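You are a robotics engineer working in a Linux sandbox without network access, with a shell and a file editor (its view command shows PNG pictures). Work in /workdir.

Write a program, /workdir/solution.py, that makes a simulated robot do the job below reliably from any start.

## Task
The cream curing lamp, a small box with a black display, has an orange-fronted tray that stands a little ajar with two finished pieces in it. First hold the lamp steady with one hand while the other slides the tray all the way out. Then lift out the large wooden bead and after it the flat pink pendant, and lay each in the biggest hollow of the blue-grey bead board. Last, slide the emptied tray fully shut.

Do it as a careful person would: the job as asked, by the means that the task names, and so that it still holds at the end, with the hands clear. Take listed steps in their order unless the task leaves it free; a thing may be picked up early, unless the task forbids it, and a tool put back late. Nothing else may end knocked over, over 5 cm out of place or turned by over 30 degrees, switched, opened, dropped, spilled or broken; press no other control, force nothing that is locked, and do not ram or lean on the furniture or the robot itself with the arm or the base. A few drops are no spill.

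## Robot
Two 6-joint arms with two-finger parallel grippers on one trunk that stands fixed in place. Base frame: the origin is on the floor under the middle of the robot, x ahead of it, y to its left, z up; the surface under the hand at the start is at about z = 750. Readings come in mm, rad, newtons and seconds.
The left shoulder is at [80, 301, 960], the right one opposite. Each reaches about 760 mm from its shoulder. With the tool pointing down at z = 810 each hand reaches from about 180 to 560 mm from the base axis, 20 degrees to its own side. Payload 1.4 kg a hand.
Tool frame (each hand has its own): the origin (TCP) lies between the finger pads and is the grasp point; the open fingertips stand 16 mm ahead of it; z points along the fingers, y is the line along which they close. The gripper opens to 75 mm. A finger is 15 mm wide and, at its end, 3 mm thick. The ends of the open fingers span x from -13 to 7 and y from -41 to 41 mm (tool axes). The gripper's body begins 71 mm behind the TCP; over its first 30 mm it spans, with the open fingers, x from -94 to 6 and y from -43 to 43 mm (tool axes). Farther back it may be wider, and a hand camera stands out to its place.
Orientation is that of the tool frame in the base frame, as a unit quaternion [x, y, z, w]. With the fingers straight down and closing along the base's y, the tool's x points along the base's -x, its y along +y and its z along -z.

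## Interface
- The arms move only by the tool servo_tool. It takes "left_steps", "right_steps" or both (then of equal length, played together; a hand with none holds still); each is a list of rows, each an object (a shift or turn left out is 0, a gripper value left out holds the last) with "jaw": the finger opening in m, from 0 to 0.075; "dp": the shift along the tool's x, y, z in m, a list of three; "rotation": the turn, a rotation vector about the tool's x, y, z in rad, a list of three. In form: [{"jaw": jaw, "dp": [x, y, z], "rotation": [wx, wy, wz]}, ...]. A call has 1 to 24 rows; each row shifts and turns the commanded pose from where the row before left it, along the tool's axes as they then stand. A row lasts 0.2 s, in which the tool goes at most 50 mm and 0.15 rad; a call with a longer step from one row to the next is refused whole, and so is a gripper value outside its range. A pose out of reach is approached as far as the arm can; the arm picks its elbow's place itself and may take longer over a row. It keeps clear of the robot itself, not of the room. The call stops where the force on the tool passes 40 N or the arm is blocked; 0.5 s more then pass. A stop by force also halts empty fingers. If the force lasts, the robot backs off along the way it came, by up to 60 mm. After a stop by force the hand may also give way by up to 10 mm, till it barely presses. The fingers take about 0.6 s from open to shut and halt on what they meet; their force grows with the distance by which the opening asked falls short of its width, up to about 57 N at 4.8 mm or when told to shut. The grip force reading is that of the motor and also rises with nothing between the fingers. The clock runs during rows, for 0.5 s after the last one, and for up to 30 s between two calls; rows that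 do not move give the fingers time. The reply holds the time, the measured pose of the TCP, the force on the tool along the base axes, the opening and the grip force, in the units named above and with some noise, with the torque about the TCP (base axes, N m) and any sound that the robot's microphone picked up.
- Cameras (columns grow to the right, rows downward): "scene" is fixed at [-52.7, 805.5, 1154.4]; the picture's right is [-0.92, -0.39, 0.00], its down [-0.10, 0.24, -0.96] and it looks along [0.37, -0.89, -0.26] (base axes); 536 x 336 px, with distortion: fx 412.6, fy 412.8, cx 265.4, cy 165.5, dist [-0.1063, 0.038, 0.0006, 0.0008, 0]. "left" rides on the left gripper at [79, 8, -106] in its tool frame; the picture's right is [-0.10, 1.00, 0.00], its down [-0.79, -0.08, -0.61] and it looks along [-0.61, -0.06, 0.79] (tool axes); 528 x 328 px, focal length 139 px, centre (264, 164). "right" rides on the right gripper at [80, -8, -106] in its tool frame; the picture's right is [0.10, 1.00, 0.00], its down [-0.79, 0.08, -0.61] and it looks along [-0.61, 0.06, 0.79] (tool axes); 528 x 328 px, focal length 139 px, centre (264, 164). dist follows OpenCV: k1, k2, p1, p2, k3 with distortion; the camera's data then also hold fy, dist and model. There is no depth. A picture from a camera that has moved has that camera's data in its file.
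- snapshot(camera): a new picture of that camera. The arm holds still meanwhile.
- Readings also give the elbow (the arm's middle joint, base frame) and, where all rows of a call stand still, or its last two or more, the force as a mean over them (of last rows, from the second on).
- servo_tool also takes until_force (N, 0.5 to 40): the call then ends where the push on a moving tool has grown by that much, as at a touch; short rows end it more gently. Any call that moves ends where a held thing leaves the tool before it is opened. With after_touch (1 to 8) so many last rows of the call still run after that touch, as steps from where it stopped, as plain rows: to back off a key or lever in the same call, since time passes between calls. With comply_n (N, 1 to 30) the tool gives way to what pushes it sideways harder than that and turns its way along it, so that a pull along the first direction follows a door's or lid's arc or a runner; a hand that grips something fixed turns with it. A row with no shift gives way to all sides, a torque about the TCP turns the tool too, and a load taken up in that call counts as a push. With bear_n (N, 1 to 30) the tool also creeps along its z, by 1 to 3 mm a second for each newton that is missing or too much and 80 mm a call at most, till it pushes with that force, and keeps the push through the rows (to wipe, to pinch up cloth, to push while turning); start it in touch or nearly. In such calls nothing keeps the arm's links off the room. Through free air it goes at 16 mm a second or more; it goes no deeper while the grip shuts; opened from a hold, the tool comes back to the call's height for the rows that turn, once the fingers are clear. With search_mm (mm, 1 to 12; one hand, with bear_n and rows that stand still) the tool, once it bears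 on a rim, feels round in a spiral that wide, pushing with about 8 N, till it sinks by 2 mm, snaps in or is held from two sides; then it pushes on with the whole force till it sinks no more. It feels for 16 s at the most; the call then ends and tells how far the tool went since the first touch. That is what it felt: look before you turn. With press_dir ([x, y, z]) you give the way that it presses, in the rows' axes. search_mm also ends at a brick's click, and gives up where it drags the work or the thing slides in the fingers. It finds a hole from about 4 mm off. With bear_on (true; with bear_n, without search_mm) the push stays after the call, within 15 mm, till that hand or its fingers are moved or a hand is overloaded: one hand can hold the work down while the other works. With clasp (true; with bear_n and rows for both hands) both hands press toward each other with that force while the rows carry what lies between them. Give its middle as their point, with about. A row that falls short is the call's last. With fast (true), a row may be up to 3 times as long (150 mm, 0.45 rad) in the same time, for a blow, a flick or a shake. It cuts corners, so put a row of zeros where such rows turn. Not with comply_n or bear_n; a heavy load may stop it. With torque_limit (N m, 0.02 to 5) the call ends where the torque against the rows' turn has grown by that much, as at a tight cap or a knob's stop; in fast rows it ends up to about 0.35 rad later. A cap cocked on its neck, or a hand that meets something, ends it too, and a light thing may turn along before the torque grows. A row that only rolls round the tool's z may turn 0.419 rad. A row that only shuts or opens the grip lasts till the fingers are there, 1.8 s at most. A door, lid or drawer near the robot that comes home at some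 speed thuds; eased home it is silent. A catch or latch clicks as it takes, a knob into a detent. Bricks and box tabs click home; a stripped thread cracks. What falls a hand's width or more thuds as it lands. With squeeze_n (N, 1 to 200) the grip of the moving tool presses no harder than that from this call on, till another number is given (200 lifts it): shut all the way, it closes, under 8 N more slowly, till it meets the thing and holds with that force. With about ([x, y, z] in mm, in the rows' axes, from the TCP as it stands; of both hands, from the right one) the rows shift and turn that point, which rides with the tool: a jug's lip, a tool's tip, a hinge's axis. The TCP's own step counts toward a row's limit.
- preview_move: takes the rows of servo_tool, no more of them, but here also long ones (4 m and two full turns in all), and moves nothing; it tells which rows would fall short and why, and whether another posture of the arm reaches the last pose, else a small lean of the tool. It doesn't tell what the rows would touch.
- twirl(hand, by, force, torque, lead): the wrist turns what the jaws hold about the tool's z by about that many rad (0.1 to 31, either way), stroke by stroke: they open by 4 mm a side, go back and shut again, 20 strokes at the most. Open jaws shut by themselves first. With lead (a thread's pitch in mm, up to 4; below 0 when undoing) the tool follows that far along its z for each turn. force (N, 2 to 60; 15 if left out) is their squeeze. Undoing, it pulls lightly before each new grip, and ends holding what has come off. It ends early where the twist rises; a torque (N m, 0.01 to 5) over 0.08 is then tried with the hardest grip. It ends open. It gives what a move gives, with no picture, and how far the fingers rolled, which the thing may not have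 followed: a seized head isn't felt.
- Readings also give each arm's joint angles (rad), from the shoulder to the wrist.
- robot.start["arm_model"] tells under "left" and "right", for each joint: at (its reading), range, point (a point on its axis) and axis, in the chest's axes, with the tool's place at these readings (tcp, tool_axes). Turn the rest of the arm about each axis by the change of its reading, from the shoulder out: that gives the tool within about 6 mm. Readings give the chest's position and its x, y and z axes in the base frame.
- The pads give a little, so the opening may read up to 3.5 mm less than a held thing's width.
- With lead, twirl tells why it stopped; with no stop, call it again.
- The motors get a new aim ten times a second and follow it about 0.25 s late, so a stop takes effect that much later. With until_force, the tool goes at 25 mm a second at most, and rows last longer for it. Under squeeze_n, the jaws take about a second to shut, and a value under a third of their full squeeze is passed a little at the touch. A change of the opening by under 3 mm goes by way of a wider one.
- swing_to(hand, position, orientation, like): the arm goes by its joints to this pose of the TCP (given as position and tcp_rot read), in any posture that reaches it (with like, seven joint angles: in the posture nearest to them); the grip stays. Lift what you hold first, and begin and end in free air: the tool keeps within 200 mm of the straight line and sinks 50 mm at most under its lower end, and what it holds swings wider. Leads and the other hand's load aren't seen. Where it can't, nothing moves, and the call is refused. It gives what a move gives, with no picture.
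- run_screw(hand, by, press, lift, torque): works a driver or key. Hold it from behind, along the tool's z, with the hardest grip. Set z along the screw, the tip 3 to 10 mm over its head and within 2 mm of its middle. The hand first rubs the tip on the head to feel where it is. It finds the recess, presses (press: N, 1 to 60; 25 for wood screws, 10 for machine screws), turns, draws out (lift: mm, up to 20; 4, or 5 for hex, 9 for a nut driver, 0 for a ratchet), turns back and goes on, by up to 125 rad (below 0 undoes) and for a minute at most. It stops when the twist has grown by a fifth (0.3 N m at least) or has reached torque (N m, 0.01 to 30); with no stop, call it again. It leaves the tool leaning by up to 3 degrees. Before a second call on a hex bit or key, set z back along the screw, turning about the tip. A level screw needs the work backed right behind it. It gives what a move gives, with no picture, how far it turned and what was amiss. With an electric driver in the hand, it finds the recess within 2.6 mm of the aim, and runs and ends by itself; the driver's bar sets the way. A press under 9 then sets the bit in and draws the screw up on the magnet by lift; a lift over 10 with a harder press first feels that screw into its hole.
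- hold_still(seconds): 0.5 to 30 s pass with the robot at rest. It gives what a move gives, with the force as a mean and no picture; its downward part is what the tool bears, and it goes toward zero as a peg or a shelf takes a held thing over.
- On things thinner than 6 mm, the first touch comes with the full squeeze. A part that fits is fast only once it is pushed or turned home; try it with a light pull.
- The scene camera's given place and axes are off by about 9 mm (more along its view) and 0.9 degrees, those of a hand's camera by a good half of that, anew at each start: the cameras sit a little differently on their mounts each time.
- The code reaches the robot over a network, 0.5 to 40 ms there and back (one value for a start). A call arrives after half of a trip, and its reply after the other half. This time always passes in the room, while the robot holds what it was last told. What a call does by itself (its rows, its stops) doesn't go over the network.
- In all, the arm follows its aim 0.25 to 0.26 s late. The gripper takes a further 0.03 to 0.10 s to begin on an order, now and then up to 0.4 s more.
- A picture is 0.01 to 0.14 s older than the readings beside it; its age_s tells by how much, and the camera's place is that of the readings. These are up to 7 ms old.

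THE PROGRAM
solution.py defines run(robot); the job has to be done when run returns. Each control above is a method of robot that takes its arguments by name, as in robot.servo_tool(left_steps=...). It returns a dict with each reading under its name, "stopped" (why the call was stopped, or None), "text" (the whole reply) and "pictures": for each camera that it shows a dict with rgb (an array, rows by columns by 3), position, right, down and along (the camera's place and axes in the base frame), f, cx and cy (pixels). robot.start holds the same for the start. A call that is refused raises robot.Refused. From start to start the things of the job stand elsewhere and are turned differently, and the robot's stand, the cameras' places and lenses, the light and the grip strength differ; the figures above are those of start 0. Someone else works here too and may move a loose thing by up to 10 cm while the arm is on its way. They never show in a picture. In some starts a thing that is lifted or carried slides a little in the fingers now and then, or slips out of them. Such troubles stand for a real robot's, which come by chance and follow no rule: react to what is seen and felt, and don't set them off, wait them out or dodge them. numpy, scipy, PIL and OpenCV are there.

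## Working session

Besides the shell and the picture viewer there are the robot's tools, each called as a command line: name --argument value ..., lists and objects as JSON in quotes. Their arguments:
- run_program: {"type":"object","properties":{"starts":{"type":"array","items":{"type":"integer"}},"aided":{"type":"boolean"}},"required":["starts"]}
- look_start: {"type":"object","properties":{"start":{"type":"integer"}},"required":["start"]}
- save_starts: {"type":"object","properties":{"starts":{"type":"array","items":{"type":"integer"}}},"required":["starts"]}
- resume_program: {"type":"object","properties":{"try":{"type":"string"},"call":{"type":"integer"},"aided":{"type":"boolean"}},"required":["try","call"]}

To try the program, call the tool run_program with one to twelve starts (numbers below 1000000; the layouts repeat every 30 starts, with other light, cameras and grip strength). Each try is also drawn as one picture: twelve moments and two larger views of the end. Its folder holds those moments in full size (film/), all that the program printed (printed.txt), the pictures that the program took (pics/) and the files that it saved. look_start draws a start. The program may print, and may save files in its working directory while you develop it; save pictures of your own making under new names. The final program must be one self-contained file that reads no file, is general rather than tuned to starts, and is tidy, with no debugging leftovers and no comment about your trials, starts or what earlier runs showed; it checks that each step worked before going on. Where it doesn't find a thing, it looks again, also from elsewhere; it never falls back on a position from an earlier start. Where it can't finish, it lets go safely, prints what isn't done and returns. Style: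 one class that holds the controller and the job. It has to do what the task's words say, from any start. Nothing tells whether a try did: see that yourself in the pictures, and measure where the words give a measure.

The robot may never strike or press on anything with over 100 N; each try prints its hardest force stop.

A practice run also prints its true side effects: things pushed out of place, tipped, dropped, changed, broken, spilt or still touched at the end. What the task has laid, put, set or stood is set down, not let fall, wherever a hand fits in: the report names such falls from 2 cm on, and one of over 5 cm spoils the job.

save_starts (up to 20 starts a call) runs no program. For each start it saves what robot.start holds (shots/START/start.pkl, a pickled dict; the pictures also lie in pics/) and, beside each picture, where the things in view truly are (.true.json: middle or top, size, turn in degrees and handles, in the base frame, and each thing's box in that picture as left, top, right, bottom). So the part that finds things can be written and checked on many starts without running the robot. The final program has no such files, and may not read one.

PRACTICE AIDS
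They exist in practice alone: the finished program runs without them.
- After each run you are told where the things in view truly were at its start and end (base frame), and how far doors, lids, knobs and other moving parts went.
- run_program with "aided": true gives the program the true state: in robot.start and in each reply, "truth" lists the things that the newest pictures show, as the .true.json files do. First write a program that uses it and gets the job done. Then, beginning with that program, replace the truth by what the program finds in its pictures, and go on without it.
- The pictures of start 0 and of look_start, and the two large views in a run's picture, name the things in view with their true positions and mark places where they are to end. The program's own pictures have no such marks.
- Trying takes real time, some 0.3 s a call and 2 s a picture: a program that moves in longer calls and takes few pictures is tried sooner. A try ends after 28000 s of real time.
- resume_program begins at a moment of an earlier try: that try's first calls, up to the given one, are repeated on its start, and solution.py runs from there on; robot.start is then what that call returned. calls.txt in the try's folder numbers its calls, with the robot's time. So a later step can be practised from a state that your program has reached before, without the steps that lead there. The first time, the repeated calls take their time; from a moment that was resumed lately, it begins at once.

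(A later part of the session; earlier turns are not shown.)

```bash
cd /workdir; cat src/c_vision.py src/d_est.py
```

```text
# ---------------------------------------------------------------- pictures

def project(picture, points):
    """Pixel indices (column, row) of points given in the camera's axes."""
    xy = points[..., :2] / np.maximum(points[..., 2:], 1.0)
    if picture.get("dist") is not None:
        k1, k2, p1, p2, k3 = picture["dist"]
        x, y = np.moveaxis(xy, -1, 0)
        r2 = np.minimum(x * x + y * y, 1.5)
        tangential = np.stack([2 * p1 * x * y + p2 * (r2 + 2 * x * x), p1 * (r2 + 2 * y * y) + 2 * p2 * x * y], -1)
        xy = xy * (1 + r2 * (k1 + r2 * (k2 + r2 * k3)))[..., None] + tangential
    return xy * [picture["f"], picture.get("fy", picture["f"])] + [picture["cx"] - 0.5, picture["cy"] - 0.5]


def sample(image, pixels):
    """The image at the given pixels, 0 outside it."""
    pixels = np.clip(pixels, -9, 9999).astype(np.float32)
    return cv2.remap(image, pixels[..., 0], pixels[..., 1], cv2.INTER_LINEAR)


def channels(rgb):
    """Images that rise toward the inside of the things that are looked for."""
    rgb = rgb.astype(np.float32)
    grey = rgb.mean(2)
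    low, white, high = np.percentile(grey, [75, 85, 92])
    tint = np.log((cv2.GaussianBlur(rgb, (0, 0), 0.7) + 4) / (np.median(rgb[(grey >= low) & (grey <= high)], 0) + 4))
    red, yellow, light = tint[..., 0] - tint[..., 1], tint[..., 1] - tint[..., 2], tint.mean(2)
    slate = ((red + 0.14) ** 2 + (red + yellow + 0.22) ** 2) / 0.16 ** 2 + ((light + 0.7) / 0.65) ** 4
    lit = np.clip((light + 2.0) / 0.6, 0, 1) * np.clip((0.65 - red) / 0.2, 0, 1)
    images = {"dark": -grey / white, "black": -0.4 * np.log(grey / white + 0.03), "slate": np.exp(-slate),
              "orange": 0.5 * (rgb[..., 0] - rgb[..., 1]) / (rgb[..., 0] + rgb[..., 1] + 0.3 * white),
              "bead": lit * np.clip(np.minimum(red + yellow, 3 * np.minimum(red, yellow)), -0.1, 0.7),
              "pendant": lit * np.clip(np.minimum(red - yellow, 2 * red), -0.1, 0.5),
              "tint": np.dstack([red, yellow, light])}
    return {name: image.astype(np.float32) for name, image in images.items()}


def plan_view(view, plane, radius, cell, image):
    """A picture laid flat on the z = 0 plane of a frame (given in the camera's axes): values, and where valid."""
    steps = np.arange(-(radius // cell), radius // cell + 1) * cell
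    grid = np.dstack([*np.meshgrid(steps, steps), np.zeros((len(steps),) * 2)])
    points = carry(plane, grid)
    pixels = project(view.picture, points)
    return sample(image, pixels), (sample(view.free, pixels) > 0.9) & (points[..., 2] > 20), grid


# An outline is an array of rows: point, direction along the edge, direction toward the inside.

def segment(a, b, inward, count):
    a, b = np.array(a, float), np.array(b, float)
    points = np.linspace(a, b, 2 * count + 1)[1::2]
    return np.hstack([points, np.tile(np.r_[(b - a) / np.linalg.norm(b - a), inward], (count, 1))])


def rectangle(x0, x1, y0, y1, z, corner, spacing):
    along_x, along_y = (round((length - 2 * corner) / spacing) for length in (x1 - x0, y1 - y0))
    return np.vstack([segment((x0 + corner, y, z), (x1 - corner, y, z), (0, side, 0), along_x)
                      for y, side in ((y0, 1), (y1, -1))]
                     + [segment((x, y0 + corner, z), (x, y1 - corner, z), (side, 0, 0), along_y)
                        for x, side in ((x0, 1), (x1, -1))])


def circle(x, y, radius, z, count):
    angles = np.arange(count) * 2 * np.pi / count
    cos, sin, zero = np.cos(angles), np.sin(angles), 0 * angles
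    return np.c_[x + radius * cos, y + radius * sin, z + zero, -sin, cos, zero, -cos, -sin, zero]


def silhouette(box, eye, corner, spacing):
    """The long edges of a box that bound it as seen from the eye."""
    edges = []
    facing = np.array([eye < box[0], eye > box[1]])
    for a in np.flatnonzero(box[1] - box[0] > 20):
        b, c = (a + 1) % 3, (a + 2) % 3
        for i, j in np.ndindex(2, 2):
            if facing[i, b] != facing[j, c]:
                ends = box + [[corner], [-corner]]
                ends[:, b], ends[:, c] = box[i, b], box[j, c]
                inward = box.mean(0) - ends.mean(0)
                edges.append(segment(*ends, inward / np.linalg.norm(inward), round(np.ptp(ends[:, a]) / spacing)))
    return np.vstack(edges)


def finger_outline(jaw):
    z = np.array([14, 5, -5, -15, -25, -35, -45.0])
    outer = np.c_[7 + 0 * z, jaw / 2 + np.array([1.82, 3.95, 5.63, 7.51, 11.69, 15.89, 20.11]), z]
    inner = np.array([[-4.21, 0.14, 12], [-11.57, 0.08, 4], [-20.21, 0.28, -6], [-29.32, 0.97, -16],
                      [-39.03, 1.69, -26]]) + [0, jaw / 2, 0]
    finger = np.vstack([segment(a, b, (0, side, 0), 3)
                        for line, side in ((outer, -1), (inner, 1)) for a, b in zip(line, line[1:])]
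                       + [segment((7, jaw / 2 + 0.7, 11.78), (7, jaw / 2 + 1.7, 11.78), (0, 0, -1), 2)])
    return [("dark", np.vstack([finger, finger * np.tile([1, -1, 1], 3)]), 1.0)]


def lamp_outline(eye, fine):
    """Marks on the lamp's top, as (channel, outline, weight)."""
    marks = [("dark" if fine else "black", rectangle(*DISPLAY, LAMP_TOP - 0.25, 2, 3.7), 0.7),
             ("dark", circle(*START_KEY, LAMP_TOP + 1, 16), 1.0),
             ("dark", np.vstack([circle(*screw, LAMP_TOP - 0.3, 8) for screw in SCREWS]), 0.5)]
    return marks + [("dark", rectangle(*DISPLAY_FRAME, LAMP_TOP, 3, 4.2), 1.0)] * fine


def panel_outline(eye, travel):
    edges = silhouette(slid(PANEL, travel), eye, 2, 7)
    hidden = behind_box(edges[:, :3], eye, LAMP_BODY + [[2], [-2]]) | behind_box(edges[:, :3], eye, slid(PAN, travel))
    return edges[~hidden]


def board_outline(eye, fine):
    rims = [rectangle(*hollow, BOARD_TOP, 6, 9) for hollow in [BIG_HOLLOW, *SMALL_HOLLOWS]]
    rims.append(rectangle(-60, 70, *GROOVES[2:], BOARD_TOP, 0, 11)[:24])
    return [("black", silhouette(block(BOARD, 0, BOARD_TOP), eye, 16, 9), 0.5), ("black", np.vstack(rims), 0.5)]


def edge_profiles(view, frame, channel, outline, offsets):
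    """Pixels of an outline, their inward normals, and the channel's slope at offsets along these."""
    pixels, along, inward = (project(view.picture, carry(frame, outline[:, :3] + 0.1 * direction))
                             for direction in (0, outline[:, 3:6], outline[:, 6:9]))
    along = (along - pixels) / (np.linalg.norm(along - pixels, axis=1, keepdims=True) + 1e-12)
    normals = along[:, ::-1] * [-1, 1]
    normals *= np.sign((normals * (inward - pixels)).sum(1, keepdims=True))
    lines = pixels[:, None] + offsets[:, None] * normals[:, None]
    values = np.mean([map_coordinates(view.channels[channel], (lines + k * along[:, None]).T[::-1], order=1,
                                      mode="nearest").T for k in (-0.8, 0.0, 0.8)], 0)
    return pixels, normals, 2 * gaussian_filter1d(values, 1.0, axis=1, order=1)


def in_view(view, frame, points):
    points = carry(frame, points)
    return (sample(view.free, project(view.picture, points)[None])[0] > 0.9) & (points[:, 2] > 20)


def find_edges(view, frame, channel, outline, reach):
    """The strongest edge within reach of each outline point: its pixel, normal and contrast."""
    offsets = np.arange(-reach - 1.5, reach + 1.51, 0.5)
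    pixels, normals, slope = edge_profiles(view, frame, channel, outline, offsets)
    peak = (slope >= np.roll(slope, 1, 1)) & (slope >= np.roll(slope, -1, 1)) & (np.abs(offsets) <= reach)
    score = np.where(peak, slope * np.exp(-0.5 * (offsets / reach) ** 2), 0)
    best = score.argmax(1).clip(1, len(offsets) - 2)
    a, b, c = (slope[np.arange(len(outline)), best + k] for k in (-1, 0, 1))
    shift = offsets[best] + 0.5 * np.clip(0.5 * (a - c) / np.minimum(a - 2 * b + c, -1e-9), -1, 1)
    return pixels + shift[:, None] * normals, normals, np.where(score.max(1) > 0.012, b, 0)


def fit_outline(view, frame, outlines, reaches, spread, travel=None, masked=True):
    """Refine a thing's pose in the camera's axes (and the tray's travel) till its outlines lie on edges."""
    first, prior = frame, np.diag(1 / np.r_[[spread[0]] * 3, [spread[1]] * 3, 10.0] ** 2)
    for reach in reaches:
        eye = local(frame, (0, 0, 0))
        groups = outlines(eye, reach <= 2)
        sliding = panel_outline(eye, travel) if travel is not None else np.zeros((0, 9))
        groups = groups + [("orange", sliding, 1.0)] * bool(len(sliding))
        found = [find_edges(view, frame, channel, outline, reach) for channel, outline, _ in groups]
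        targets, normals, contrast = (np.concatenate(part) for part in zip(*found))
        points = np.vstack([outline[:, :3] for _, outline, _ in groups])
        trust = np.concatenate([np.full(len(outline), weight) for _, outline, weight in groups])
        trust *= in_view(view, frame, points) if masked else 1.0
        slides = np.arange(len(points)) >= len(points) - len(sliding)
        for _ in range(4):
            seen = carry(frame, points)
            miss = ((targets - project(view.picture, seen)) * normals).sum(1)
            depth = np.maximum(seen[:, 2:], 1.0)
            pull = np.c_[normals, -(normals * seen[:, :2] / depth).sum(1)] * view.picture["f"] / depth @ frame[:3, :3]
            rows = np.c_[pull, np.cross(points, pull), -pull[:, 1] * slides]
            weights = trust * np.minimum(contrast / 0.06, 1) / (1 + (miss / (0.35 * reach)) ** 2) / 0.6 ** 2
            information = rows.T @ (rows * weights[:, None]) + prior
            step = np.linalg.solve(information, rows.T @ (weights * miss) + prior @ np.r_[twist_between(frame, first), 0])
            frame = frame @ from_twist(step)
            if travel is not None:
                travel += step[6]
                points[slides, 1] -= step[6]
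    good = trust * ((contrast > 0.02) & (np.abs(miss) < 0.6))
    covariance = np.linalg.inv(information)
    tray_seen = good[slides].sum() >= max(10, 0.5 * trust[slides].sum()) and covariance[6, 6] < 1.5 ** 2
    return SimpleNamespace(frame=frame, covariance=covariance[:6, :6], travel=travel if tray_seen else None,
                           support=good[~slides].sum(), expected=trust[~slides].sum(),
                           quality=good[~slides].sum() / max(trust[~slides].sum(), 1))


def rough_travel(view, frame):
    """The tray's travel at which the orange front fits the picture best."""
    eye, scores = local(frame, (0, 0, 0)), []
    travels = np.arange(-3, TRAY_STROKE + 5, 1.5)
    for travel in travels:
        outline = panel_outline(eye, travel)
        slope = edge_profiles(view, frame, "orange", outline, np.arange(-2, 2.1, 0.5))[2] if len(outline) else None
        scores.append(0 if slope is None else (slope[:, 2:7].max(1) * in_view(view, frame, outline[:, :3])).sum())
    return travels[np.argmax(scores)]


def pattern(thing, x, y):
    """How dark the top of the lamp or board is at x, y, and how much each place counts."""
    if thing == "lamp":
        dark = 0.5 * within(DISPLAY_FRAME, x, y) + 0.5 * within(DISPLAY, x, y)
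        key = np.hypot(x - START_KEY[0], y - START_KEY[1]) < START_KEY[2]
        return dark + 0.8 * key, within((-68, 68, -54, 50), x, y)
    dark = within(BOARD, x, y) + 0.2 * sum(within(part, x, y) for part in [BIG_HOLLOW, GROOVES, *SMALL_HOLLOWS])
    return dark, within(BOARD, x, y, 20)


def likeness(view, frame, thing):
    """Correlation of a thing's top with its pattern; for the lamp, the lesser of display and key."""
    top, x, y = (LAMP_TOP, 66, 52) if thing == "lamp" else (BOARD_TOP, 129, 90)
    image, valid, grid = plan_view(view, frame @ pose(z=top), x, 1.5, view.channels["dark" if thing == "lamp" else "black"])
    dark = pattern(thing, grid[..., 0], grid[..., 1])[0].astype(np.float32)
    valid &= np.abs(grid[..., 1]) < y
    if thing == "board" and valid.any():
        valid &= np.abs(image - np.median(image[valid])) < 0.22

    def blur(values, sigma):
        return cv2.GaussianBlur(values * valid, (0, 0), sigma) / (cv2.GaussianBlur(np.float32(valid), (0, 0), sigma) + 1e-6)

    a, b = (blur(values, 1.2) - blur(values, 12 if thing == "lamp" else 5) for values in (image, dark))
    scores = []
    for part in (grid[..., 0] < 18, grid[..., 0] > 18) if thing == "lamp" else (np.abs(grid[..., 1]) < y,):
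        use = part & valid
        shown = use[part & (dark > 0)].mean() > 0.4
        scores.append((a * b)[use].sum() / np.sqrt((a * a)[use].sum() * (b * b)[use].sum() + 1e-9) if shown else 0.0)
    return min(scores)


def match_pattern(view, plane, thing, radius, count):
    """The best few poses (x, y, yaw in the plane) of a thing's pattern, by masked correlation."""
    cell, half, channel = (3.5, 91, "dark") if thing == "lamp" else (6.0, 192, "slate")
    image, valid, grid = plan_view(view, plane, radius + half, cell, view.channels[channel])
    valid = valid.astype(np.float32)
    image = cv2.GaussianBlur(image * valid, (0, 0), 0.8) / (cv2.GaussianBlur(valid, (0, 0), 0.8) + 1e-6) + 0.6 * (thing == "lamp")
    n = round(half / cell)
    x, y = np.meshgrid(*[np.arange(-n, n + 1) * cell] * 2)
    yaws, scores = np.arange(0, 360, 6) * DEG, []
    for yaw in yaws:
        dark, weight = (part.astype(np.float32) for part in
                        pattern(thing, x * np.cos(yaw) + y * np.sin(yaw), y * np.cos(yaw) - x * np.sin(yaw)))
        dark = cv2.GaussianBlur(dark, (0, 0), 0.9)
        dark -= (dark * weight).sum() / weight.sum()
        size, a, aa, b, bb, ab = (cv2.matchTemplate(valid * image ** i, weight * dark ** j, cv2.TM_CCORR)
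                                  for i, j in ((0, 0), (1, 0), (2, 0), (0, 1), (0, 2), (1, 1)))
        size = np.maximum(size, 1)
        spread = (np.maximum(aa - a * a / size, 0) + 0.004 * size) * (weight * dark ** 2).sum()
        scores.append((ab - a * b / size) / np.sqrt(spread) * (np.maximum(bb, 1e-6) / (weight * dark ** 2).sum()) ** -0.25)
    scores, grid, found = np.array(scores), grid[n:-n, n:-n], []
    for _ in range(count):
        k, i, j = np.unravel_index(scores.argmax(), scores.shape)
        if scores[k, i, j] < 0.45:
            break
        found.append(pose(*grid[i, j], yaws[k]))
        near = np.linalg.norm(grid - grid[i, j], axis=-1) < 40
        scores[(np.abs(wrap(yaws - yaws[k])) < 0.6)[:, None, None] & near] = 0
    return found


def colour_spots(view, plane, name, radius):
    """Places in a plane where a piece's colour stands out from the surroundings, the clearest first."""
    cell, width = 2.0, PIECES[name].width
    image, valid, grid = plan_view(view, plane, radius, cell, view.channels[name])
    inner, outer = (cv2.GaussianBlur(image * valid, (0, 0), share * width / cell) for share in (0.25, 0.7))
    score = (inner - outer) * valid
    peaks = (score > 0.04) & (score == cv2.dilate(score, np.ones((7, 7))))
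    return grid[peaks][np.argsort(-score[peaks])]


def measure_piece(view, plane, name):
    """The middle (in the camera's axes) of the piece near a plane's origin; None if something else is there."""
    size = PIECES[name].radius
    if name == "bead":
        # A bead looks alike from all sides: face the plane toward the camera.
< truncated 43 characters >rm(plane[:3, 3])
        across = np.cross([0, 1, 0], sight) / np.hypot(sight[0], sight[2])
        plane = from_axes([across, np.cross(sight, across), sight], plane[:3, 3])
    spokes, radii = circle(0, 0, 1, 0, 32)[:, :3], np.arange(0, 1.9, 0.04)
    rows = np.c_[spokes[:, :2], np.ones(len(spokes))]
    for _ in range(4):
        pixels = project(view.picture, carry(plane, size * radii[:, None] * spokes[:, None]))
        values, valid = sample(view.channels[name], pixels), sample(view.free, pixels) > 0.9
        drop = -gaussian_filter1d(values, 2.0, axis=1, order=1) / 0.04 * np.exp(-0.5 * ((radii - 1) / 0.45) ** 2)
        edges, strength = radii[drop.argmax(1)], drop.max(1) * valid[:, radii < 1.15].all(1)
        fit = np.array([0, 0, np.median(edges)])
        for spread in (0.5, 0.3, 0.15, 0.1):
            weights = np.clip(strength, 1e-6, 0.6) / (1 + ((edges - rows @ fit) / spread) ** 2) ** 2
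            fit = np.linalg.solve(rows.T @ (rows * weights[:, None]), rows.T @ (weights * edges))
        plane = plane @ pose(*np.clip(size * fit[:2], -size, size))
    inside, outside = np.median(values[:, radii < 0.7]), np.median(values[:, radii > 1.45])
    round_share = np.mean((np.abs(edges - rows @ fit) < 0.16) & (strength > 0.2))
    view.shapes = getattr(view, 'shapes', []) + [(name, inside, outside, fit[2], round_share, values[:, radii < 0.75].mean(1).min())]  #DEV
    fits = inside > 0.15 and inside - outside > 0.11 and 0.8 < fit[2] < 1.27 and round_share > 0.62
    return plane[:3, 3] if fits else None


def loop_heading(view, plane):
    """Where in its plane the golden loop stands out from the pendant at the origin."""
    angles = np.arange(0, 360, 10) * DEG
    rings = np.array([np.c_[radius * np.cos(angles), radius * np.sin(angles), 0 * angles] for radius in (16.5, 18, 19.5)])
    gold = sample(view.channels["tint"][..., 1].copy(), project(view.picture, carry(plane, rings))).mean(0)
    return angles[(gaussian_filter1d(gold, 0.8, mode="wrap") - gaussian_filter1d(gold, 3, mode="wrap")).argmax()]


def bare_table(view, plane, radius, cell):
    """A grid on the table, and how far each of its points is from anything that is not plain table."""
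    tint, valid, grid = plan_view(view, plane, radius, cell, view.channels["tint"])
    light = tint[..., 2].copy()
    edges = np.abs(cv2.GaussianBlur(light, (0, 0), 2 / cell) - cv2.GaussianBlur(light, (0, 0), 6 / cell))
    bare = valid & (edges < 0.045) & (light > -0.6) & (np.abs(tint[..., :2]).max(2) < 0.1)
    return grid, cell * cv2.distanceTransform(np.pad(np.uint8(bare), 1), cv2.DIST_L2, 5)[1:-1, 1:-1]


class TrayJob:
    """The two-arm controller and the job."""

    def __init__(self, robot):
        self.robot = robot
        self.readings = dict(robot.start)
        self.arms = {hand: arm_model(robot.start, hand) for hand in HANDS}
        self.rng = np.random.default_rng(0)
        self.state = np.zeros(42)
        self.covariance = np.zeros((42, 42))
        self.mounts = {}
        for camera, picture in robot.start["pictures"].items():
            mount = from_axes([picture[key] for key in ("right", "down", "along")], picture["position"])
            spread = np.r_[6, 6, 10, [0.8 * DEG] * 3] if camera == "scene" else np.r_[4, 4, 7, [0.4 * DEG] * 3]
            self.covariance[STATE[camera], STATE[camera]] = np.diag(spread ** 2)
            self.mounts[camera] = mount
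        for hand, arm in self.arms.items():
            tool, points, axes = forward(arm, self.joints(hand))
            self.mounts[hand] = np.linalg.solve(tool, self.mounts[hand])
            # The joints' errors turn the tool by some degrees, yet shift it by millimetres only.
            shifts = np.cross(axes, tool[:3, 3] - points) / 7.0
            part = STATE[hand + " joints"]
            self.covariance[part, part] = np.linalg.inv(shifts @ shifts.T + np.eye(6) / (2 * DEG) ** 2)
        self.found = set()
        self.travel = 0.0
        self.first_pictures = robot.start["pictures"]
        self.hints = {"lamp": [], "board": []}
        self.command = dict.fromkeys(HANDS)
        self.margin = 18.0
        self.pieces = {}
        self.laid = set()
        self.held = None

    # ------------------------------------------------------------ readings

    def call(self, name, **arguments):
        reply = getattr(self.robot, name)(**arguments)
        self.readings.update(reply)
        return reply

    def joints(self, hand):
        return np.array(self.readings[hand + "_joint angles"])[JOINTS]

    def jaw(self, hand):
        return self.readings[hand + "_gripper_width"]

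    def offsets(self, hand):
        return self.state[STATE[hand + " joints"]]

    def angles(self, hand):
        """The true joint angles, as far as they are known."""
        return self.joints(hand) + self.offsets(hand)

    def tool(self, hand):
        return forward(self.arms[hand], self.angles(hand))[0]

    def frame(self, thing):
        return pose(z=TABLE) if thing == "table" else pose(*self.state[STATE[thing]])

    # ------------------------------------------------------------ seeing

    def eye(self, view, state=None):
        """The pose of the camera that took a view."""
        state = self.state if state is None else state
        mount = self.mounts[view.camera] @ pose(*state[STATE[view.camera]])
        if view.camera == "scene":
            return mount
        return forward(self.arms[view.camera], view.joints + state[STATE[view.camera + " joints"]])[0] @ mount

    def snapshot(self, camera):
        return self.make_view(camera, self.call("snapshot", camera=camera)["pictures"][camera])

    def make_view(self, camera, picture):
        """Prepare a picture: calibrate on the open fingers in it, and mask what the arms hide."""
        view = SimpleNamespace(camera=camera, picture=picture, channels=channels(picture["rgb"]),
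                               joints=self.joints(camera) if camera in HANDS else None)
        if camera in HANDS and self.jaw(camera) > 70:
            self.see_fingers(view)
        eye = self.eye(view)
        free = np.pad(np.ones(np.array(picture["rgb"].shape[:2]) - 6, np.float32), 3)
        rows, columns = np.indices(free.shape)
        rays = np.dstack([columns - picture["cx"], rows - picture["cy"], 0 * rows + picture["f"]])
        free[behind_box(carry(eye, 20 * rays), eye[:3, 3], BEAM + [[-10], [10]])] = 0.0
        for hand, arm in self.arms.items():
            for finger in finger_points(self.jaw(hand)):
                points = local(eye, carry(self.tool(hand), finger))
                if points[:, 2].min() > 15:
                    hull = cv2.convexHull(project(picture, points).round().astype(np.int32))
                    cv2.fillConvexPoly(free, hull, 0.0)
                    cv2.polylines(free, [hull], True, 0.0, 4 if hand == camera else 10)
            centres, radii = arm_spheres(arm, self.angles(hand))
            for centre, radius in zip(local(eye, centres), radii):
                if centre[2] > max(1.3 * radius, 0.4 * np.linalg.norm(centre)):
                    middle = project(picture, centre).round().astype(int).tolist()
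                    cv2.circle(free, middle, round(radius * picture["f"] / centre[2]), 0.0, -1)
        view.free = free
        return view

    def see_fingers(self, view):
        """Correct a hand camera's mount by where the open fingers show."""
        def predict(state):
            return np.linalg.inv(self.mounts[view.camera] @ pose(*state[STATE[view.camera]]))

        frame, outline = predict(self.state), finger_outline(self.jaw(view.camera))
        if view.camera not in self.found:
            shifts = np.mgrid[-15:16:1.5, -15:16:1.5, -24:25:3].reshape(3, -1).T
            normals = edge_profiles(view, frame, "dark", outline[0][1], np.zeros(1))[1]
            pixels = project(view.picture, carry(frame, outline[0][1][:, :3]) + shifts[:, None])
            dark = cv2.GaussianBlur(np.maximum(view.channels["dark"], -0.65), (0, 0), 1)
            contrast = (sample(dark, pixels + 1.5 * normals) - sample(dark, pixels - 1.5 * normals)).mean(1)
            frame = pose(*shifts[contrast.argmax()]) @ frame
        fit = fit_outline(view, frame, lambda eye, fine: outline, (3, 2, 1.5, 1), (8, 1.5 * DEG), masked=False)
        if fit.quality > 0.65:
            self.fuse(view, predict, fit)
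            self.found.add(view.camera)

    def innovation(self, view, predict, fit, state):
        """How far the state's prediction lies from a fit, the derivative of that, and its noise."""
        residual = twist_between(fit.frame, predict(state))
        rows = np.array([twist_between(fit.frame, predict(state + step)) - residual for step in 1e-4 * np.eye(42)]).T / 1e-4
        wobble = rows[:, STATE[view.camera]] * np.r_[0.5, 0.5, 0.004 * np.linalg.norm(fit.frame[:3, 3]), [0.15 * DEG] * 3]
        return residual, rows, fit.covariance + wobble @ wobble.T

    def fuse(self, view, predict, fit):
        """One update of the iterated Kalman filter."""
        state = self.state
        for _ in range(3):
            residual, rows, noise = self.innovation(view, predict, fit, state)
            gain = self.covariance @ rows.T @ np.linalg.inv(rows @ self.covariance @ rows.T + noise)
            state = self.state - gain @ (residual + rows @ (self.state - state))
        keep = np.eye(42) - gain @ rows
        self.state, self.covariance = state, keep @ self.covariance @ keep.T + gain @ noise @ gain.T

    def fit_thing(self, view, thing, frame):
        """Fit the lamp or the board from a first guess of its pose in the camera's axes."""
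        spread = (12, 2.5 * DEG)
        if thing == "lamp":
            fit = fit_outline(view, frame, lamp_outline, (5, 3, 2, 1.5), spread)
            if fit.quality > 0.4:
                fit = fit_outline(view, fit.frame, lamp_outline, (2, 1.5, 1), spread, rough_travel(view, fit.frame))
        else:
            fit = fit_outline(view, frame, board_outline, (7, 5, 4, 3, 2, 1.5, 1), spread)
        fit.likeness = likeness(view, fit.frame, thing)
        quality, support, alike = (0.55, 40, 0.75) if thing == "lamp" else (0.7, 60, 0.35)
        eye = local(fit.frame @ pose(z=TOPS[thing]), (0, 0, 0))
        fit.grazing = eye[2] < 0.3 * np.linalg.norm(eye)
        fit.sure = fit.quality > quality and fit.support > support and fit.likeness > alike and not fit.grazing
        return fit

    def observe(self, view, thing, search=True):
        """Look for the lamp or the board in a view, first where it was; the fit, or None."""
        def predict(state):
            return np.linalg.solve(self.eye(view, state), pose(*state[part]))

        def surprise(fit):
            residual, rows, noise = self.innovation(view, predict, fit, self.state)
            return residual @ np.linalg.solve(rows @ self.covariance @ rows.T + noise, residual)

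        part, known, fit = STATE[thing], thing in self.found, None
        self.fits = []  #DEV
        if known:
            self.covariance[part, part] += np.diag(np.r_[0.3, 0.3, 0.1, 0.1 * DEG, 0.03 * DEG, 0.03 * DEG] ** 2)
            fit = self.fit_thing(view, thing, predict(self.state))
            self.fits = [fit]  #DEV
            fit.d2 = surprise(fit)  #DEV
            if not (fit.sure or fit.quality > 0.7 and fit.support > 22 and not fit.grazing) or surprise(fit) > 25:
                fit = None
        if fit is None and search:
            top = TOPS[thing]
            centre, radius = (self.state[part][:2], 140.0) if known else ((430.0, 0.0), 480.0)
            plane = np.linalg.solve(self.eye(view), pose(*centre, TABLE + top))
            fits = [self.fit_thing(view, thing, plane @ match @ pose(z=-top))
                    for match in match_pattern(view, plane, thing, radius, 4)]
            self.fits += fits  #DEV
            for f in fits: f.d2 = surprise(f) if known else 0  #DEV
            self.hints[thing] += [(fit.support * fit.likeness, carry(self.eye(view), fit.frame[:3, 3])) for fit in fits]
            fit = max((fit for fit in fits if fit.sure), key=lambda fit: fit.support * fit.likeness, default=None)
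        self.note(view, thing, fit)  #DEV
        if fit is None:
            return None
        if not known or surprise(fit) > 40:
            seen = self.eye(view) @ fit.frame
            self.state[part] = *seen[:2, 3], TABLE, np.arctan2(seen[1, 0], seen[0, 0]), 0, 0
            self.covariance[part, :] = self.covariance[:, part] = 0
            lift, tilt = (1.5, 1.5 * DEG) if thing == "lamp" else (0.5, 0.2 * DEG)
            self.covariance[part, part] = np.diag(np.r_[60, 60, lift, 0.3, tilt, tilt] ** 2)
        self.fuse(view, predict, fit)
        self.found.add(thing)
        self.hints[thing].clear()
        if fit.travel is not None:
            self.travel = fit.travel
        return fit

    def resting_place(self, eye, point, name):
        """Where a piece lies that is seen from the eye toward a point: on the lamp, the tray, the board or the table."""
        levels = [("lamp top", "lamp", LAMP_TOP, [(-66, 66, -51, 51)]),
                  ("tray", "lamp", TRAY_FLOOR, [(PAN[0, 0], PAN[1, 0], PAN[0, 1] - self.travel, PAN[0, 1])]),
                  ("big hollow", "board", HOLLOW_FLOOR, [BIG_HOLLOW]), ("small hollow", "board", HOLLOW_FLOOR, SMALL_HOLLOWS),
                  ("board top", "board", BOARD_TOP - 3 * (name == "bead"), [BOARD]), ("table", "table", 0.0, None)]
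        for on, thing, height, areas in levels:
            a, b = local(self.frame(thing), [eye, point])
            x, y, _ = a + (b - a) * (height + PIECES[name].middle - a[2]) / (b[2] - a[2])
            if areas is None or any(within(area, x, y) for area in areas):
                return resting(on, thing, x, y, height)

    def where(self, place):
        return carry(self.frame(place.thing), place.at)

    def see_piece(self, view, name, near, radius):
        """The place of the piece that a view shows closest to a point, or None."""
        eye, places = self.eye(view), []
        plane = pose(*near) @ pose(z=PIECES[name].middle)

        def plane_at(place):
            return np.linalg.solve(eye, self.frame(place.thing) @ pose(*place.at) @ pose(z=PIECES[name].middle))

        for spot in colour_spots(view, np.linalg.solve(eye, plane), name, radius)[:40]:
            middle = measure_piece(view, plane_at(self.resting_place(eye[:3, 3], carry(plane, spot), name)), name)
            if middle is not None:
                places.append(self.resting_place(eye[:3, 3], carry(eye, middle), name))
        place = min(places, key=lambda place: np.linalg.norm(self.where(place) - near), default=None)
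        if place and name == "pendant":
            place.loop = loop_heading(view, plane_at(place) @ pose(z=-2))
        self.note3(view, name, place, places, near, radius)  #DEV
        return place

    def note(self, view, thing, fit): pass  #DEV
    def note3(self, *a): pass  #DEV
```

```bash
cd /workdir; cat src/e_move.py src/f_tray.py
```

```text
    # ------------------------------------------------------------ moving

    def follow(self, hand, path, jaw=None):
        """Run through joint angles, leading each joint by the lag that its friction causes."""
        arm, q = self.arms[hand], self.joints(hand)
        if self.command[hand] is None:
            self.take_command(hand)
        reach = np.linalg.norm(self.tool(hand)[:2, 3] - arm.base)
        drag = np.array([0.12, 0.15 + reach / 900, 0.05 + reach / 1300, 0.15, 0.18, 0.22]) * DEG
        lag = np.clip(self.command[hand] - q, -2 * drag, 2 * drag)
        aim, rows = forward(arm, self.command[hand])[0], []
        for target in np.asarray(path) - self.offsets(hand):
            lag = np.clip(lag + 4 * (target - q), np.minimum(-drag, lag), np.maximum(drag, lag))
            q, goal = target, forward(arm, target + lag)[0]
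            step = twist_between(aim, goal)
            for left in range(int(max(np.linalg.norm(step[:3]) / 48, np.linalg.norm(step[3:]) / 0.145)) + 1, 0, -1):
                step = twist_between(aim, goal) / left
                rows.append({"dp": (step[:3] / 1000).tolist(), "rotation": step[3:].tolist()})
                aim = aim @ from_twist(step)
        if jaw is not None and not self.holds(hand):
            rows[0]["jaw"] = jaw / 1000
        self.command[hand] = None
        for first in range(0, len(rows), 24):
            reply = self.call("servo_tool", **{hand + "_steps": rows[first:first + 24]})
            if reply["stopped"]:
                raise RuntimeError(f"the {hand} hand was stopped: {reply['stopped']}")
            if "out of reach" in reply["text"]:
                self.margin += 8.0
                raise RuntimeError(f"the {hand} arm could not follow its way")
        self.command[hand] = q + lag

    def take_command(self, hand):
        """Set the arm's commanded pose, unknown at the start and after a stop, to a known one."""
        q = self.joints(hand)
        here = forward(self.arms[hand], q)[0]
        try:
            self.call("swing_to", hand=hand, position=here[:3, 3].tolist(), like=np.insert(q, 2, 0.0).tolist(),
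                      orientation=Rotation.from_matrix(here[:3, :3]).as_quat().tolist())
        except self.robot.Refused as refusal:
            print(f"The {hand} arm goes on from its measured pose: {refusal}")
        self.command[hand] = q

    def holds(self, hand):
        return self.held is not None and self.held.hand == hand

    def miss(self, hand, goal):
        """The way from the fingertips to where the goal has them."""
        return carry(goal, TIP) - carry(self.tool(hand), TIP)

    def move(self, hand, goal, step=20.0, tolerance=None, jaw=None):
        """Go straight to a pose in rows of the given length; then correct till it is met within the tolerance."""
        for _ in range(6 if tolerance else 1):
            here = self.tool(hand)
            way = twist_between(here, goal)
            count = int(max(np.linalg.norm(way[:3]) / step, np.linalg.norm(way[3:]) / 0.1)) + 1
            poses = np.array([here @ from_twist(way * (k + 1) / count) for k in range(count)])
            path, short = inverse(self.arms[hand], poses, np.tile(self.angles(hand), (count, 1)), 0.03)
            if short.max() > 5:
                raise RuntimeError(f"the {hand} hand cannot reach its goal")
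            self.follow(hand, path, jaw)
            jaw = None
            if tolerance and np.linalg.norm(self.miss(hand, goal)) < tolerance:
                break
        if tolerance and np.linalg.norm(self.miss(hand, goal)) > tolerance + 5:
            self.command[hand] = None
            raise RuntimeError(f"the {hand} hand does not settle at its goal")

    def rise(self, hand):
        """Lift the hand straight up to the transit height."""
        here = self.tool(hand)
        if carry(here, TIP)[2] < TRANSIT - 8:
            self.move(hand, raised(here), 12)

    def go(self, hand, goal, jaw=None):
        """Go by the joints, at transit height or above, to a pose up there."""
        self.rise(hand)
        arm, start = self.arms[hand], self.angles(hand)
        end, short = inverse(arm, goal, margin=0.05)
        if short > 5:
            raise RuntimeError(f"the {hand} hand cannot reach its goal")
        tools = forward(arm, np.linspace(start, end, 60))[0]
        lengths = np.linalg.norm(np.diff(tools[:, :3, 3], axis=0), axis=1).sum(), np.linalg.norm(end - start)
        share = np.linspace(0, 1, int(max(lengths[0] / 40, lengths[1] / 0.13)) + 3)[1:, None]
        heights = carry(tools[[0, -1]], TIP)[:, 2]
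        other, options = arm_spheres(self.arms[OTHER[hand]], self.angles(OTHER[hand])), []
        for arch, early in ((0, 1), (0, 2), (50, 2), (110, 2), (110, 0.5)):
            path = start + (end - start) * np.c_[np.tile(share, 5), 1 - (1 - share) ** early]
            tools = forward(arm, path)[0]
            height = heights[0] + np.diff(heights) * share[:, 0] + arch * np.sin(np.pi * share[:, 0])
            path = inverse(arm, raised(tools, height), path, 0.04)[0]
            gap = min(sphere_gap(arm_spheres(arm, path), other).min(), self.frame_gap(hand, path).min() + 18)
            options.append((min(gap, 30), path))
            if gap >= 30:
                break
        self.follow(hand, max(options, key=lambda option: option[0])[1], jaw)
        if np.linalg.norm(self.miss(hand, goal)) > 25:
            self.command[hand] = None
            raise RuntimeError(f"the {hand} hand fell short of its goal")

    def park(self, hand):
        """Tuck the hand in at its own side, high above the table."""
        x, y = self.arms[hand].base
        goal = tool_pose(x + 190, y + 120 * np.sign(y), TABLE + 230, 0.56 * np.sign(y), 0.15)
        if np.linalg.norm(self.miss(hand, goal)) > 20:
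            self.go(hand, goal, jaw=75)

    def grip(self, hand, jaw, **options):
        self.call("servo_tool", **{hand + "_steps": [{"jaw": min(jaw, 75) / 1000}]}, **options)

    # ------------------------------------------------------------ planning

    def search(self, cost, low, high):
        """The parameters between low and high that cost least, and their cost."""
        low, high = np.array(low, float), np.array(high, float)
        trials = self.rng.uniform(low, high, (800, len(low)))
        costs = cost(*trials.T)
        for spread in (0.15, 0.1, 0.06, 0.04, 0.02):
            best = np.argsort(costs)[:12]
            more = np.repeat(trials[best], 12, 0)
            more = np.clip(more + spread * (high - low) * self.rng.normal(size=more.shape), low, high)
            trials, costs = np.r_[trials[best], more], np.r_[costs[best], cost(*more.T)]
        return trials[costs.argmin()], costs.min()

    def frame_gap(self, hand, q):
        """How far the hand stays outside the room that the robot keeps round its beam, post and shoulder."""
        arm = self.arms[hand]
        tool = forward(arm, q)[0]
        centres, radii = carry(tool, HAND_SPHERES[:, :3]), HAND_SPHERES[:, 3]
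        shoulder = np.hypot(np.linalg.norm(centres[..., :2] - arm.base, axis=-1), np.maximum(centres[..., 2] - 1000, 0))
        body = np.min([box_distance(centres, BEAM) - 10, box_distance(centres, POST) - 10, shoulder - 48], 0) - radii
        fingers = box_distance(carry(tool, finger_points(75, 6).reshape(-1, 3)), BEAM) - 8
        return np.minimum(body.min(-1), fingers.min(-1))

    def lamp_gap(self, points, radii, travel):
        """Least distance of spheres from the lamp's body, and from the tray's front."""
        points = local(self.frame("lamp"), points)
        front = np.minimum(box_distance(points, slid(PANEL, travel)), box_distance(points, slid(KNOB, travel), 5))
        return (box_distance(points, LAMP_BODY, 6) - radii).min(-1), (front - radii).min(-1)

    def strain(self, hand, goal, travel=None, other=None):
        """Cost of tool poses for reach and for the room round the hand's body and camera."""
        q, short = inverse(self.arms[hand], goal, margin=0.09)
        spheres = arm_spheres(self.arms[hand], q)
        cost = np.where(short > 0.5, COST_LIMIT + short, 0) + 5 * np.maximum(0.9 - q[..., 2], 0) ** 2
        cost += crowding(self.frame_gap(hand, q), self.margin)
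        cost += 0.3 * crowding((spheres[0][..., 2] - spheres[1]).min(-1) - TABLE, 70)
        if travel is not None:
            cost += crowding(np.minimum(*self.lamp_gap(*spheres, travel)), 12)
        if other is not None:
            cost += crowding(sphere_gap(spheres, other) + 5, 50)
        return cost

    def hidden(self, point, eyes):
        """Whether the beam, the lamp or the tray's front hides a point from the eyes."""
        hidden = behind_box(point, eyes, BEAM)
        if "lamp" in self.found:
            point, eyes = local(self.frame("lamp"), point), local(self.frame("lamp"), eyes)
            for box in (LAMP_BODY, slid(PANEL, self.travel)):
                grown = box + [[-12, -12, 0], [12, 12, 0]]
                hidden |= behind_box(point, eyes, grown if box_distance(point, grown) > 0 else box - [0, 0, 1])
        return hidden

    def look_at(self, hands, point, distance, avoid=()):
        """Take a picture of a point from about that distance, from as steeply above as one of the hands can."""
        def goal(x, y, z, yaw, lean):
            return tool_pose(point[0] + x, point[1] + y, z, yaw, lean)

        def cost(*v):
            tool = goal(*v)
            eye = tool @ self.mounts[hand]
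            ray = point - eye[:, :3, 3]
            right, down, ahead = np.einsum("ni,nij->jn", ray, eye[:, :3, :3])
            length = np.linalg.norm(ray, axis=1)
            total = 25 * (np.arctan2(down, ahead) + 0.47) ** 2 + 6 * np.arctan2(right, ahead) ** 2
            total += 12 * np.log(length / distance) ** 2 + 3 * np.arccos(-ray[:, 2] / length) ** 2
            total += 0.1 * (3 - np.einsum("nij,ij->n", tool[:, :3, :3], self.tool(hand)[:3, :3]))
            for earlier in avoid:
                total += 4 * np.exp(-((eye[:, :3, 3] - earlier) ** 2).sum(1) / 90 ** 2)
            return total + 6 * self.hidden(point, eye[:, :3, 3]) + self.strain(hand, tool)

        options = {}
        for hand in hands:
            best, total = self.search(cost, (-260, -260, TRANSIT, -np.pi, -0.15), (160, 260, TABLE + 300, np.pi, 0.6))
            options[hand] = total + 0.003 * np.linalg.norm(self.miss(hand, goal(*best))), goal(*best)
        hand = min(options, key=lambda hand: options[hand][0])
        self.park(OTHER[hand])
        self.go(hand, options[hand][1], jaw=75)
        return self.snapshot(hand)

    # ------------------------------------------------------------ finding the lamp and the board

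    def free_hands(self):
        return [hand for hand in HANDS if not self.holds(hand)]

    def survey(self, thing):
        """Search the table for the lamp or the board, first where a picture hinted at it."""
        spots = [(430, 100), (450, -160), (300, -350), (560, 180), (560, -20), (300, 330), (500, -380), (300, 0)]
        spots.sort(key=lambda spot: spot[1] * (1 if thing == "board" else -1))
        eyes = []
        for spot in spots + spots[:4]:
            if thing in self.found:
                return
            score, hint = max(self.hints[thing], key=lambda hint: hint[0], default=(0, None))
            self.hints[thing].clear()
            point = hint if score > 8 and len(eyes) % 3 < 2 else np.array([*spot, TABLE])
            view = self.look_at(self.free_hands(), point, 340, eyes)
            eyes.append(self.eye(view)[:3, 3])
            self.observe(view, thing)
        if thing not in self.found:
            raise RuntimeError(f"the {thing} was not found")

    def inspect(self, thing, hands=None):
        """Measure the board, or the lamp and its tray, from close by; look from elsewhere if need be."""
        eyes = []
        for distance in (215, 280, 340, 240):
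            self.survey(thing)
            middle = (0, -25 - 0.35 * self.travel, LAMP_TOP + 1) if thing == "lamp" else (0, 15, BOARD_TOP)
            view = self.look_at(hands or self.free_hands(), carry(self.frame(thing), middle),
                                distance + 40 * (thing == "board"), eyes)
            eyes.append(self.eye(view)[:3, 3])
            fit = self.observe(view, thing)
            if fit and fit.sure and (thing == "board" or fit.travel is not None or hands):
                return
            if not fit and len(eyes) == 3:
                self.found.discard(thing)
        raise RuntimeError(f"the {thing} was not seen clearly")

    def find_things(self):
        views = [self.make_view(camera, picture) for camera, picture in self.first_pictures.items()]
        self.first_pictures = {}
        for thing in ("lamp", "board"):
            for view in views:
                self.observe(view, thing)
        self.inspect("board")
        # Both hands work at the lamp, so both cameras have to have seen it.
        for hand in ("right", "left"):
            self.inspect("lamp", [hand])
        return True

    def stays(self, thing, hand):
        """Check by a new picture that the lamp or the board still stands where the plan has it."""
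        marks = np.array([[-60, 0, 0], [60, 0, 0]])
        before = carry(self.frame(thing), marks)
        if not any(self.observe(self.snapshot(camera), thing) for camera in (hand, "scene", OTHER[hand])):
            raise RuntimeError(f"the {thing} is not to be seen where it was")
        if np.linalg.norm(carry(self.frame(thing), marks) - before, axis=1).max() > 15:
            raise RuntimeError(f"the {thing} is no longer where it was")

    # ------------------------------------------------------------ the tray

    def hook_poses(self, v, travel):
        """Poses in which one finger dips in behind the tray's front, and has drawn it all the way out."""
        x, gap, yaw, lean, tilt, swing = v
        point = (TIP[0], np.sign(np.cos(yaw)) * HOOK_JAW / 2, TIP[2])
        point = np.broadcast_arrays(*point)
        inside = tool_pose(x, PANEL[1, 1] - travel + gap, 47, yaw, lean, tilt, point)
        outside = tool_pose(x, PANEL[1, 1] - TRAY_STROKE, 47, yaw, lean, tilt + swing, point)
        # A tilted finger meets the front's top edge before its tip does.
        outside[..., 1, 3] += np.maximum(0, 10 * outside[..., 1, 2] / -outside[..., 2, 2])
        return self.frame("lamp") @ inside, self.frame("lamp") @ outside

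    def plan_opening(self):
        """Choose the hand that pulls, its hook, and where and how the other presses on the lamp."""
        lamp, travel, plans = self.frame("lamp"), self.travel, []
        fingers = finger_points(HOOK_JAW).reshape(-1, 3)

        def hook_cost(*v):
            inside, outside = self.hook_poses(v, travel)
            cost = 0.5 * (v[0] / 40) ** 2 + 4 * (v[2] - heading) ** 2 + 2 * v[3] ** 2 + 6 * v[4] ** 2 + 3 * v[5] ** 2
            gap = np.min([self.lamp_gap(carry(pose(z=up) @ inside, fingers), 0, travel) for up in (0, 8, 25)], (0, 1))
            cost += crowding(gap, 5) + 0.1 * crowding(gap, 8)
            return cost + np.max([self.strain(puller, inside, travel), self.strain(puller, outside, TRAY_STROKE),
                                  *(self.strain(puller, raised(end)) for end in (inside, outside))], 0)

        def hold_cost(x, y, yaw, lean, tilt):
            hold = lamp @ tool_pose(x, y, LAMP_TOP + TIP_RADIUS, yaw, lean, tilt)
            cost = (x ** 2 + (y - 20) ** 2) / 50 ** 2 + 5 * slant(hold) ** 2
            cost += crowding(np.hypot(x - START_KEY[0], y - START_KEY[1]) - 20, 20)
            return cost + np.maximum(self.strain(OTHER[puller], hold, travel, swept),
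                                     self.strain(OTHER[puller], raised(hold, TRANSIT + 10), None, swept))

        for puller in HANDS:
            for heading in (0, np.pi):
                hook, cost = self.search(hook_cost, (-42, 2, heading - 0.4, -0.2, -0.3, -0.3),
                                         (42, max(min(travel - 4, 14), 3), heading + 0.4, 0.55, 0.3, 0.3))
                if cost < COST_LIMIT:
                    ends = np.array(self.hook_poses(hook, travel))
                    q = inverse(self.arms[puller], np.r_[ends, raised(ends)])[0]
                    centres, radii = arm_spheres(self.arms[puller], q)
                    swept = centres.reshape(-1, 3), np.tile(radii, 4)
                    hold, more = self.search(hold_cost, (-58, -8, -np.pi, -0.3, -0.55), (58, 43, np.pi, 0.6, 0.55))
                    plans.append(SimpleNamespace(cost=cost + more, puller=puller, holder=OTHER[puller], hook=hook,
                                                 hold=tool_pose(*hold[:2], LAMP_TOP + TIP_RADIUS, *hold[2:])))
        if not plans:
            raise RuntimeError("the tray is out of reach")
        return min(plans, key=lambda plan: plan.cost)

    def hold_lamp(self, hand, hold):
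        """Press the shut fingertips on the lamp's top."""
        self.go(hand, raised(self.frame("lamp") @ hold, TRANSIT + 10), jaw=75)
        self.stays("lamp", hand)
        goal = self.frame("lamp") @ hold
        self.move(hand, pose(z=8) @ goal, 10, tolerance=3, jaw=0)
        self.move(hand, pose(z=-12) @ goal, 4)
        self.note2('hold', hand, goal)  #DEV
        if abs(self.miss(hand, goal)[2]) > 6:
            raise RuntimeError("the hand does not rest on the lamp")

    def push_on(self, hand, goal, way, beyond):
        """Slide the tray to where the goal has the fingers, and lean on its stop by aiming beyond."""
        self.move(hand, goal, 5)
        self.move(hand, pose(*(way * beyond)) @ goal, 2.5)
        self.note2('leaned', hand, goal)  #DEV

    def pull_tray(self):
        """Hold the lamp with one hand, and draw the tray out with a finger of the other."""
        plan = self.plan_opening()
        self.say('plan', plan.cost, plan.puller, plan.hook, plan.hold[:3, 3], slant(plan.hold))  #DEV
        hand = plan.puller
        self.park(hand)
        self.hold_lamp(plan.holder, plan.hold)
        self.go(hand, raised(self.hook_poses(plan.hook, self.travel)[0]), jaw=HOOK_JAW)
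        self.stays("lamp", hand)
        self.move(hand, pose(z=24) @ self.hook_poses(plan.hook, self.travel)[0], 12)
        self.observe(self.snapshot(hand), "lamp", search=False)
        inside, outside = self.hook_poses(plan.hook, self.travel)
        self.move(hand, pose(z=20) @ inside, 8, tolerance=2)
        self.move(hand, inside, 5)
        self.note2('hook', hand, inside)  #DEV
        if np.linalg.norm(self.miss(hand, inside)) > 7:
            raise RuntimeError("the finger did not get in behind the tray's front")
        way = -self.frame("lamp")[:3, 1]
        for beyond in (9, 18):
            self.push_on(hand, outside, way, beyond)
            if self.miss(hand, outside) @ way < 1:
                break
        self.travel = TRAY_STROKE
        self.move(hand, pose(*(-6 * way)) @ outside, 3)
        self.rise(hand)
        self.move(plan.holder, pose(z=10) @ self.frame("lamp") @ plan.hold, 4)
        self.rise(plan.holder)
        self.park(plan.holder)

    def open_tray(self):
        """Pull the tray out unless it is seen to be; true in that case."""
        self.inspect("lamp")
        if self.travel > TRAY_STROKE - 2.5:
            return True
        self.pull_tray()
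        return False

    def push_pose(self, x, z, yaw, lean, tilt, travel):
        """The shut fingers against the outside of the tray's front, in the lamp's frame."""
        tool = tool_pose(x, 0, z, yaw, lean, tilt)
        points = carry(tool, finger_points(0, 30).reshape(-1, 3))
        tool[..., 1, 3] += PANEL[0, 1] - travel - np.where(points[..., 2] < PANEL[1, 2] + 1, points[..., 1], -99).max(-1)
        return tool

    def plan_shutting(self):
        lamp, travel, plans = self.frame("lamp"), self.travel, []
        fingers = finger_points(0).reshape(-1, 3)

        def ends(x, z, yaw, lean, tilt, more_lean, more_tilt):
            return self.push_pose(x, z, yaw, lean + more_lean, tilt + more_tilt, travel), self.push_pose(x, z, yaw, lean, tilt, 0)

        def cost(*v):
            out, shut = ends(*v)
            total = (v[0] / 60) ** 2 + 2 * slant(shut) ** 2 + 3 * (v[5] ** 2 + v[6] ** 2) + ((v[1] - 38) / 15) ** 2
            points = carry(shut, fingers)
            total += crowding(box_distance(points[:, fingers[:, 2] < -8], LAMP_BODY + [[0, 0, 62], [0, 0, 0]], 6).min(1), 7)
            for tool, at in ((out, travel), (shut, 0)):
                total += crowding(box_distance(carry(tool, fingers), slid(KNOB, at)).min(1), 6)
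            return total + np.max([self.strain(hand, lamp @ pose(y=-14) @ out, travel), self.strain(hand, lamp @ shut, 0),
                                   *(self.strain(hand, raised(lamp @ pose(y=-14) @ end)) for end in (out, shut))], 0)

        for hand in HANDS:
            v, total = self.search(cost, (-48, 30, -np.pi, -0.25, -0.45, -0.3, -0.3), (48, 46, np.pi, 0.5, 0.45, 0.3, 0.3))
            plans.append((total, hand, *ends(*v)))
            self.say('shut plan', total, hand, v)  #DEV
        total, *plan = min(plans, key=lambda plan: plan[0])
        if total > COST_LIMIT:
            raise RuntimeError("the tray's front is out of reach")
        return plan

    def push_tray(self):
        """Ease the tray home with the shut fingers."""
        hand, out, shut = self.plan_shutting()
        self.park(OTHER[hand])
        clear = pose(y=-14)
        self.go(hand, raised(self.frame("lamp") @ clear @ out), jaw=75)
        self.stays("lamp", hand)
        lamp = self.frame("lamp")
        self.move(hand, pose(z=32) @ lamp @ clear @ out, 12, tolerance=4, jaw=0)
        self.move(hand, lamp @ clear @ out, 8)
        self.note2('front', hand, lamp @ clear @ out)  #DEV
        if self.miss(hand, lamp @ clear @ out)[2] < -8:
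            raise RuntimeError("the fingers did not get down before the tray's front")
        self.travel = 0.0
        for beyond in (9, 16, 24):
            self.push_on(hand, lamp @ shut, lamp[:3, 1], beyond)
            self.observe(self.snapshot(hand), "lamp", search=False)
            if self.travel < 0.8 and self.miss(hand, lamp @ shut) @ lamp[:3, 1] < 1:
                break
        self.move(hand, lamp @ clear @ shut, 5)
        self.rise(hand)

    def shut_tray(self):
        """Push the tray in unless it is seen to be shut; true in that case."""
        self.inspect("lamp")
        if self.travel < 1.2:
            return True
        self.push_tray()
        return False

    def note2(self, *a): pass  #DEV
    def say(self, *a): pass  #DEV
```

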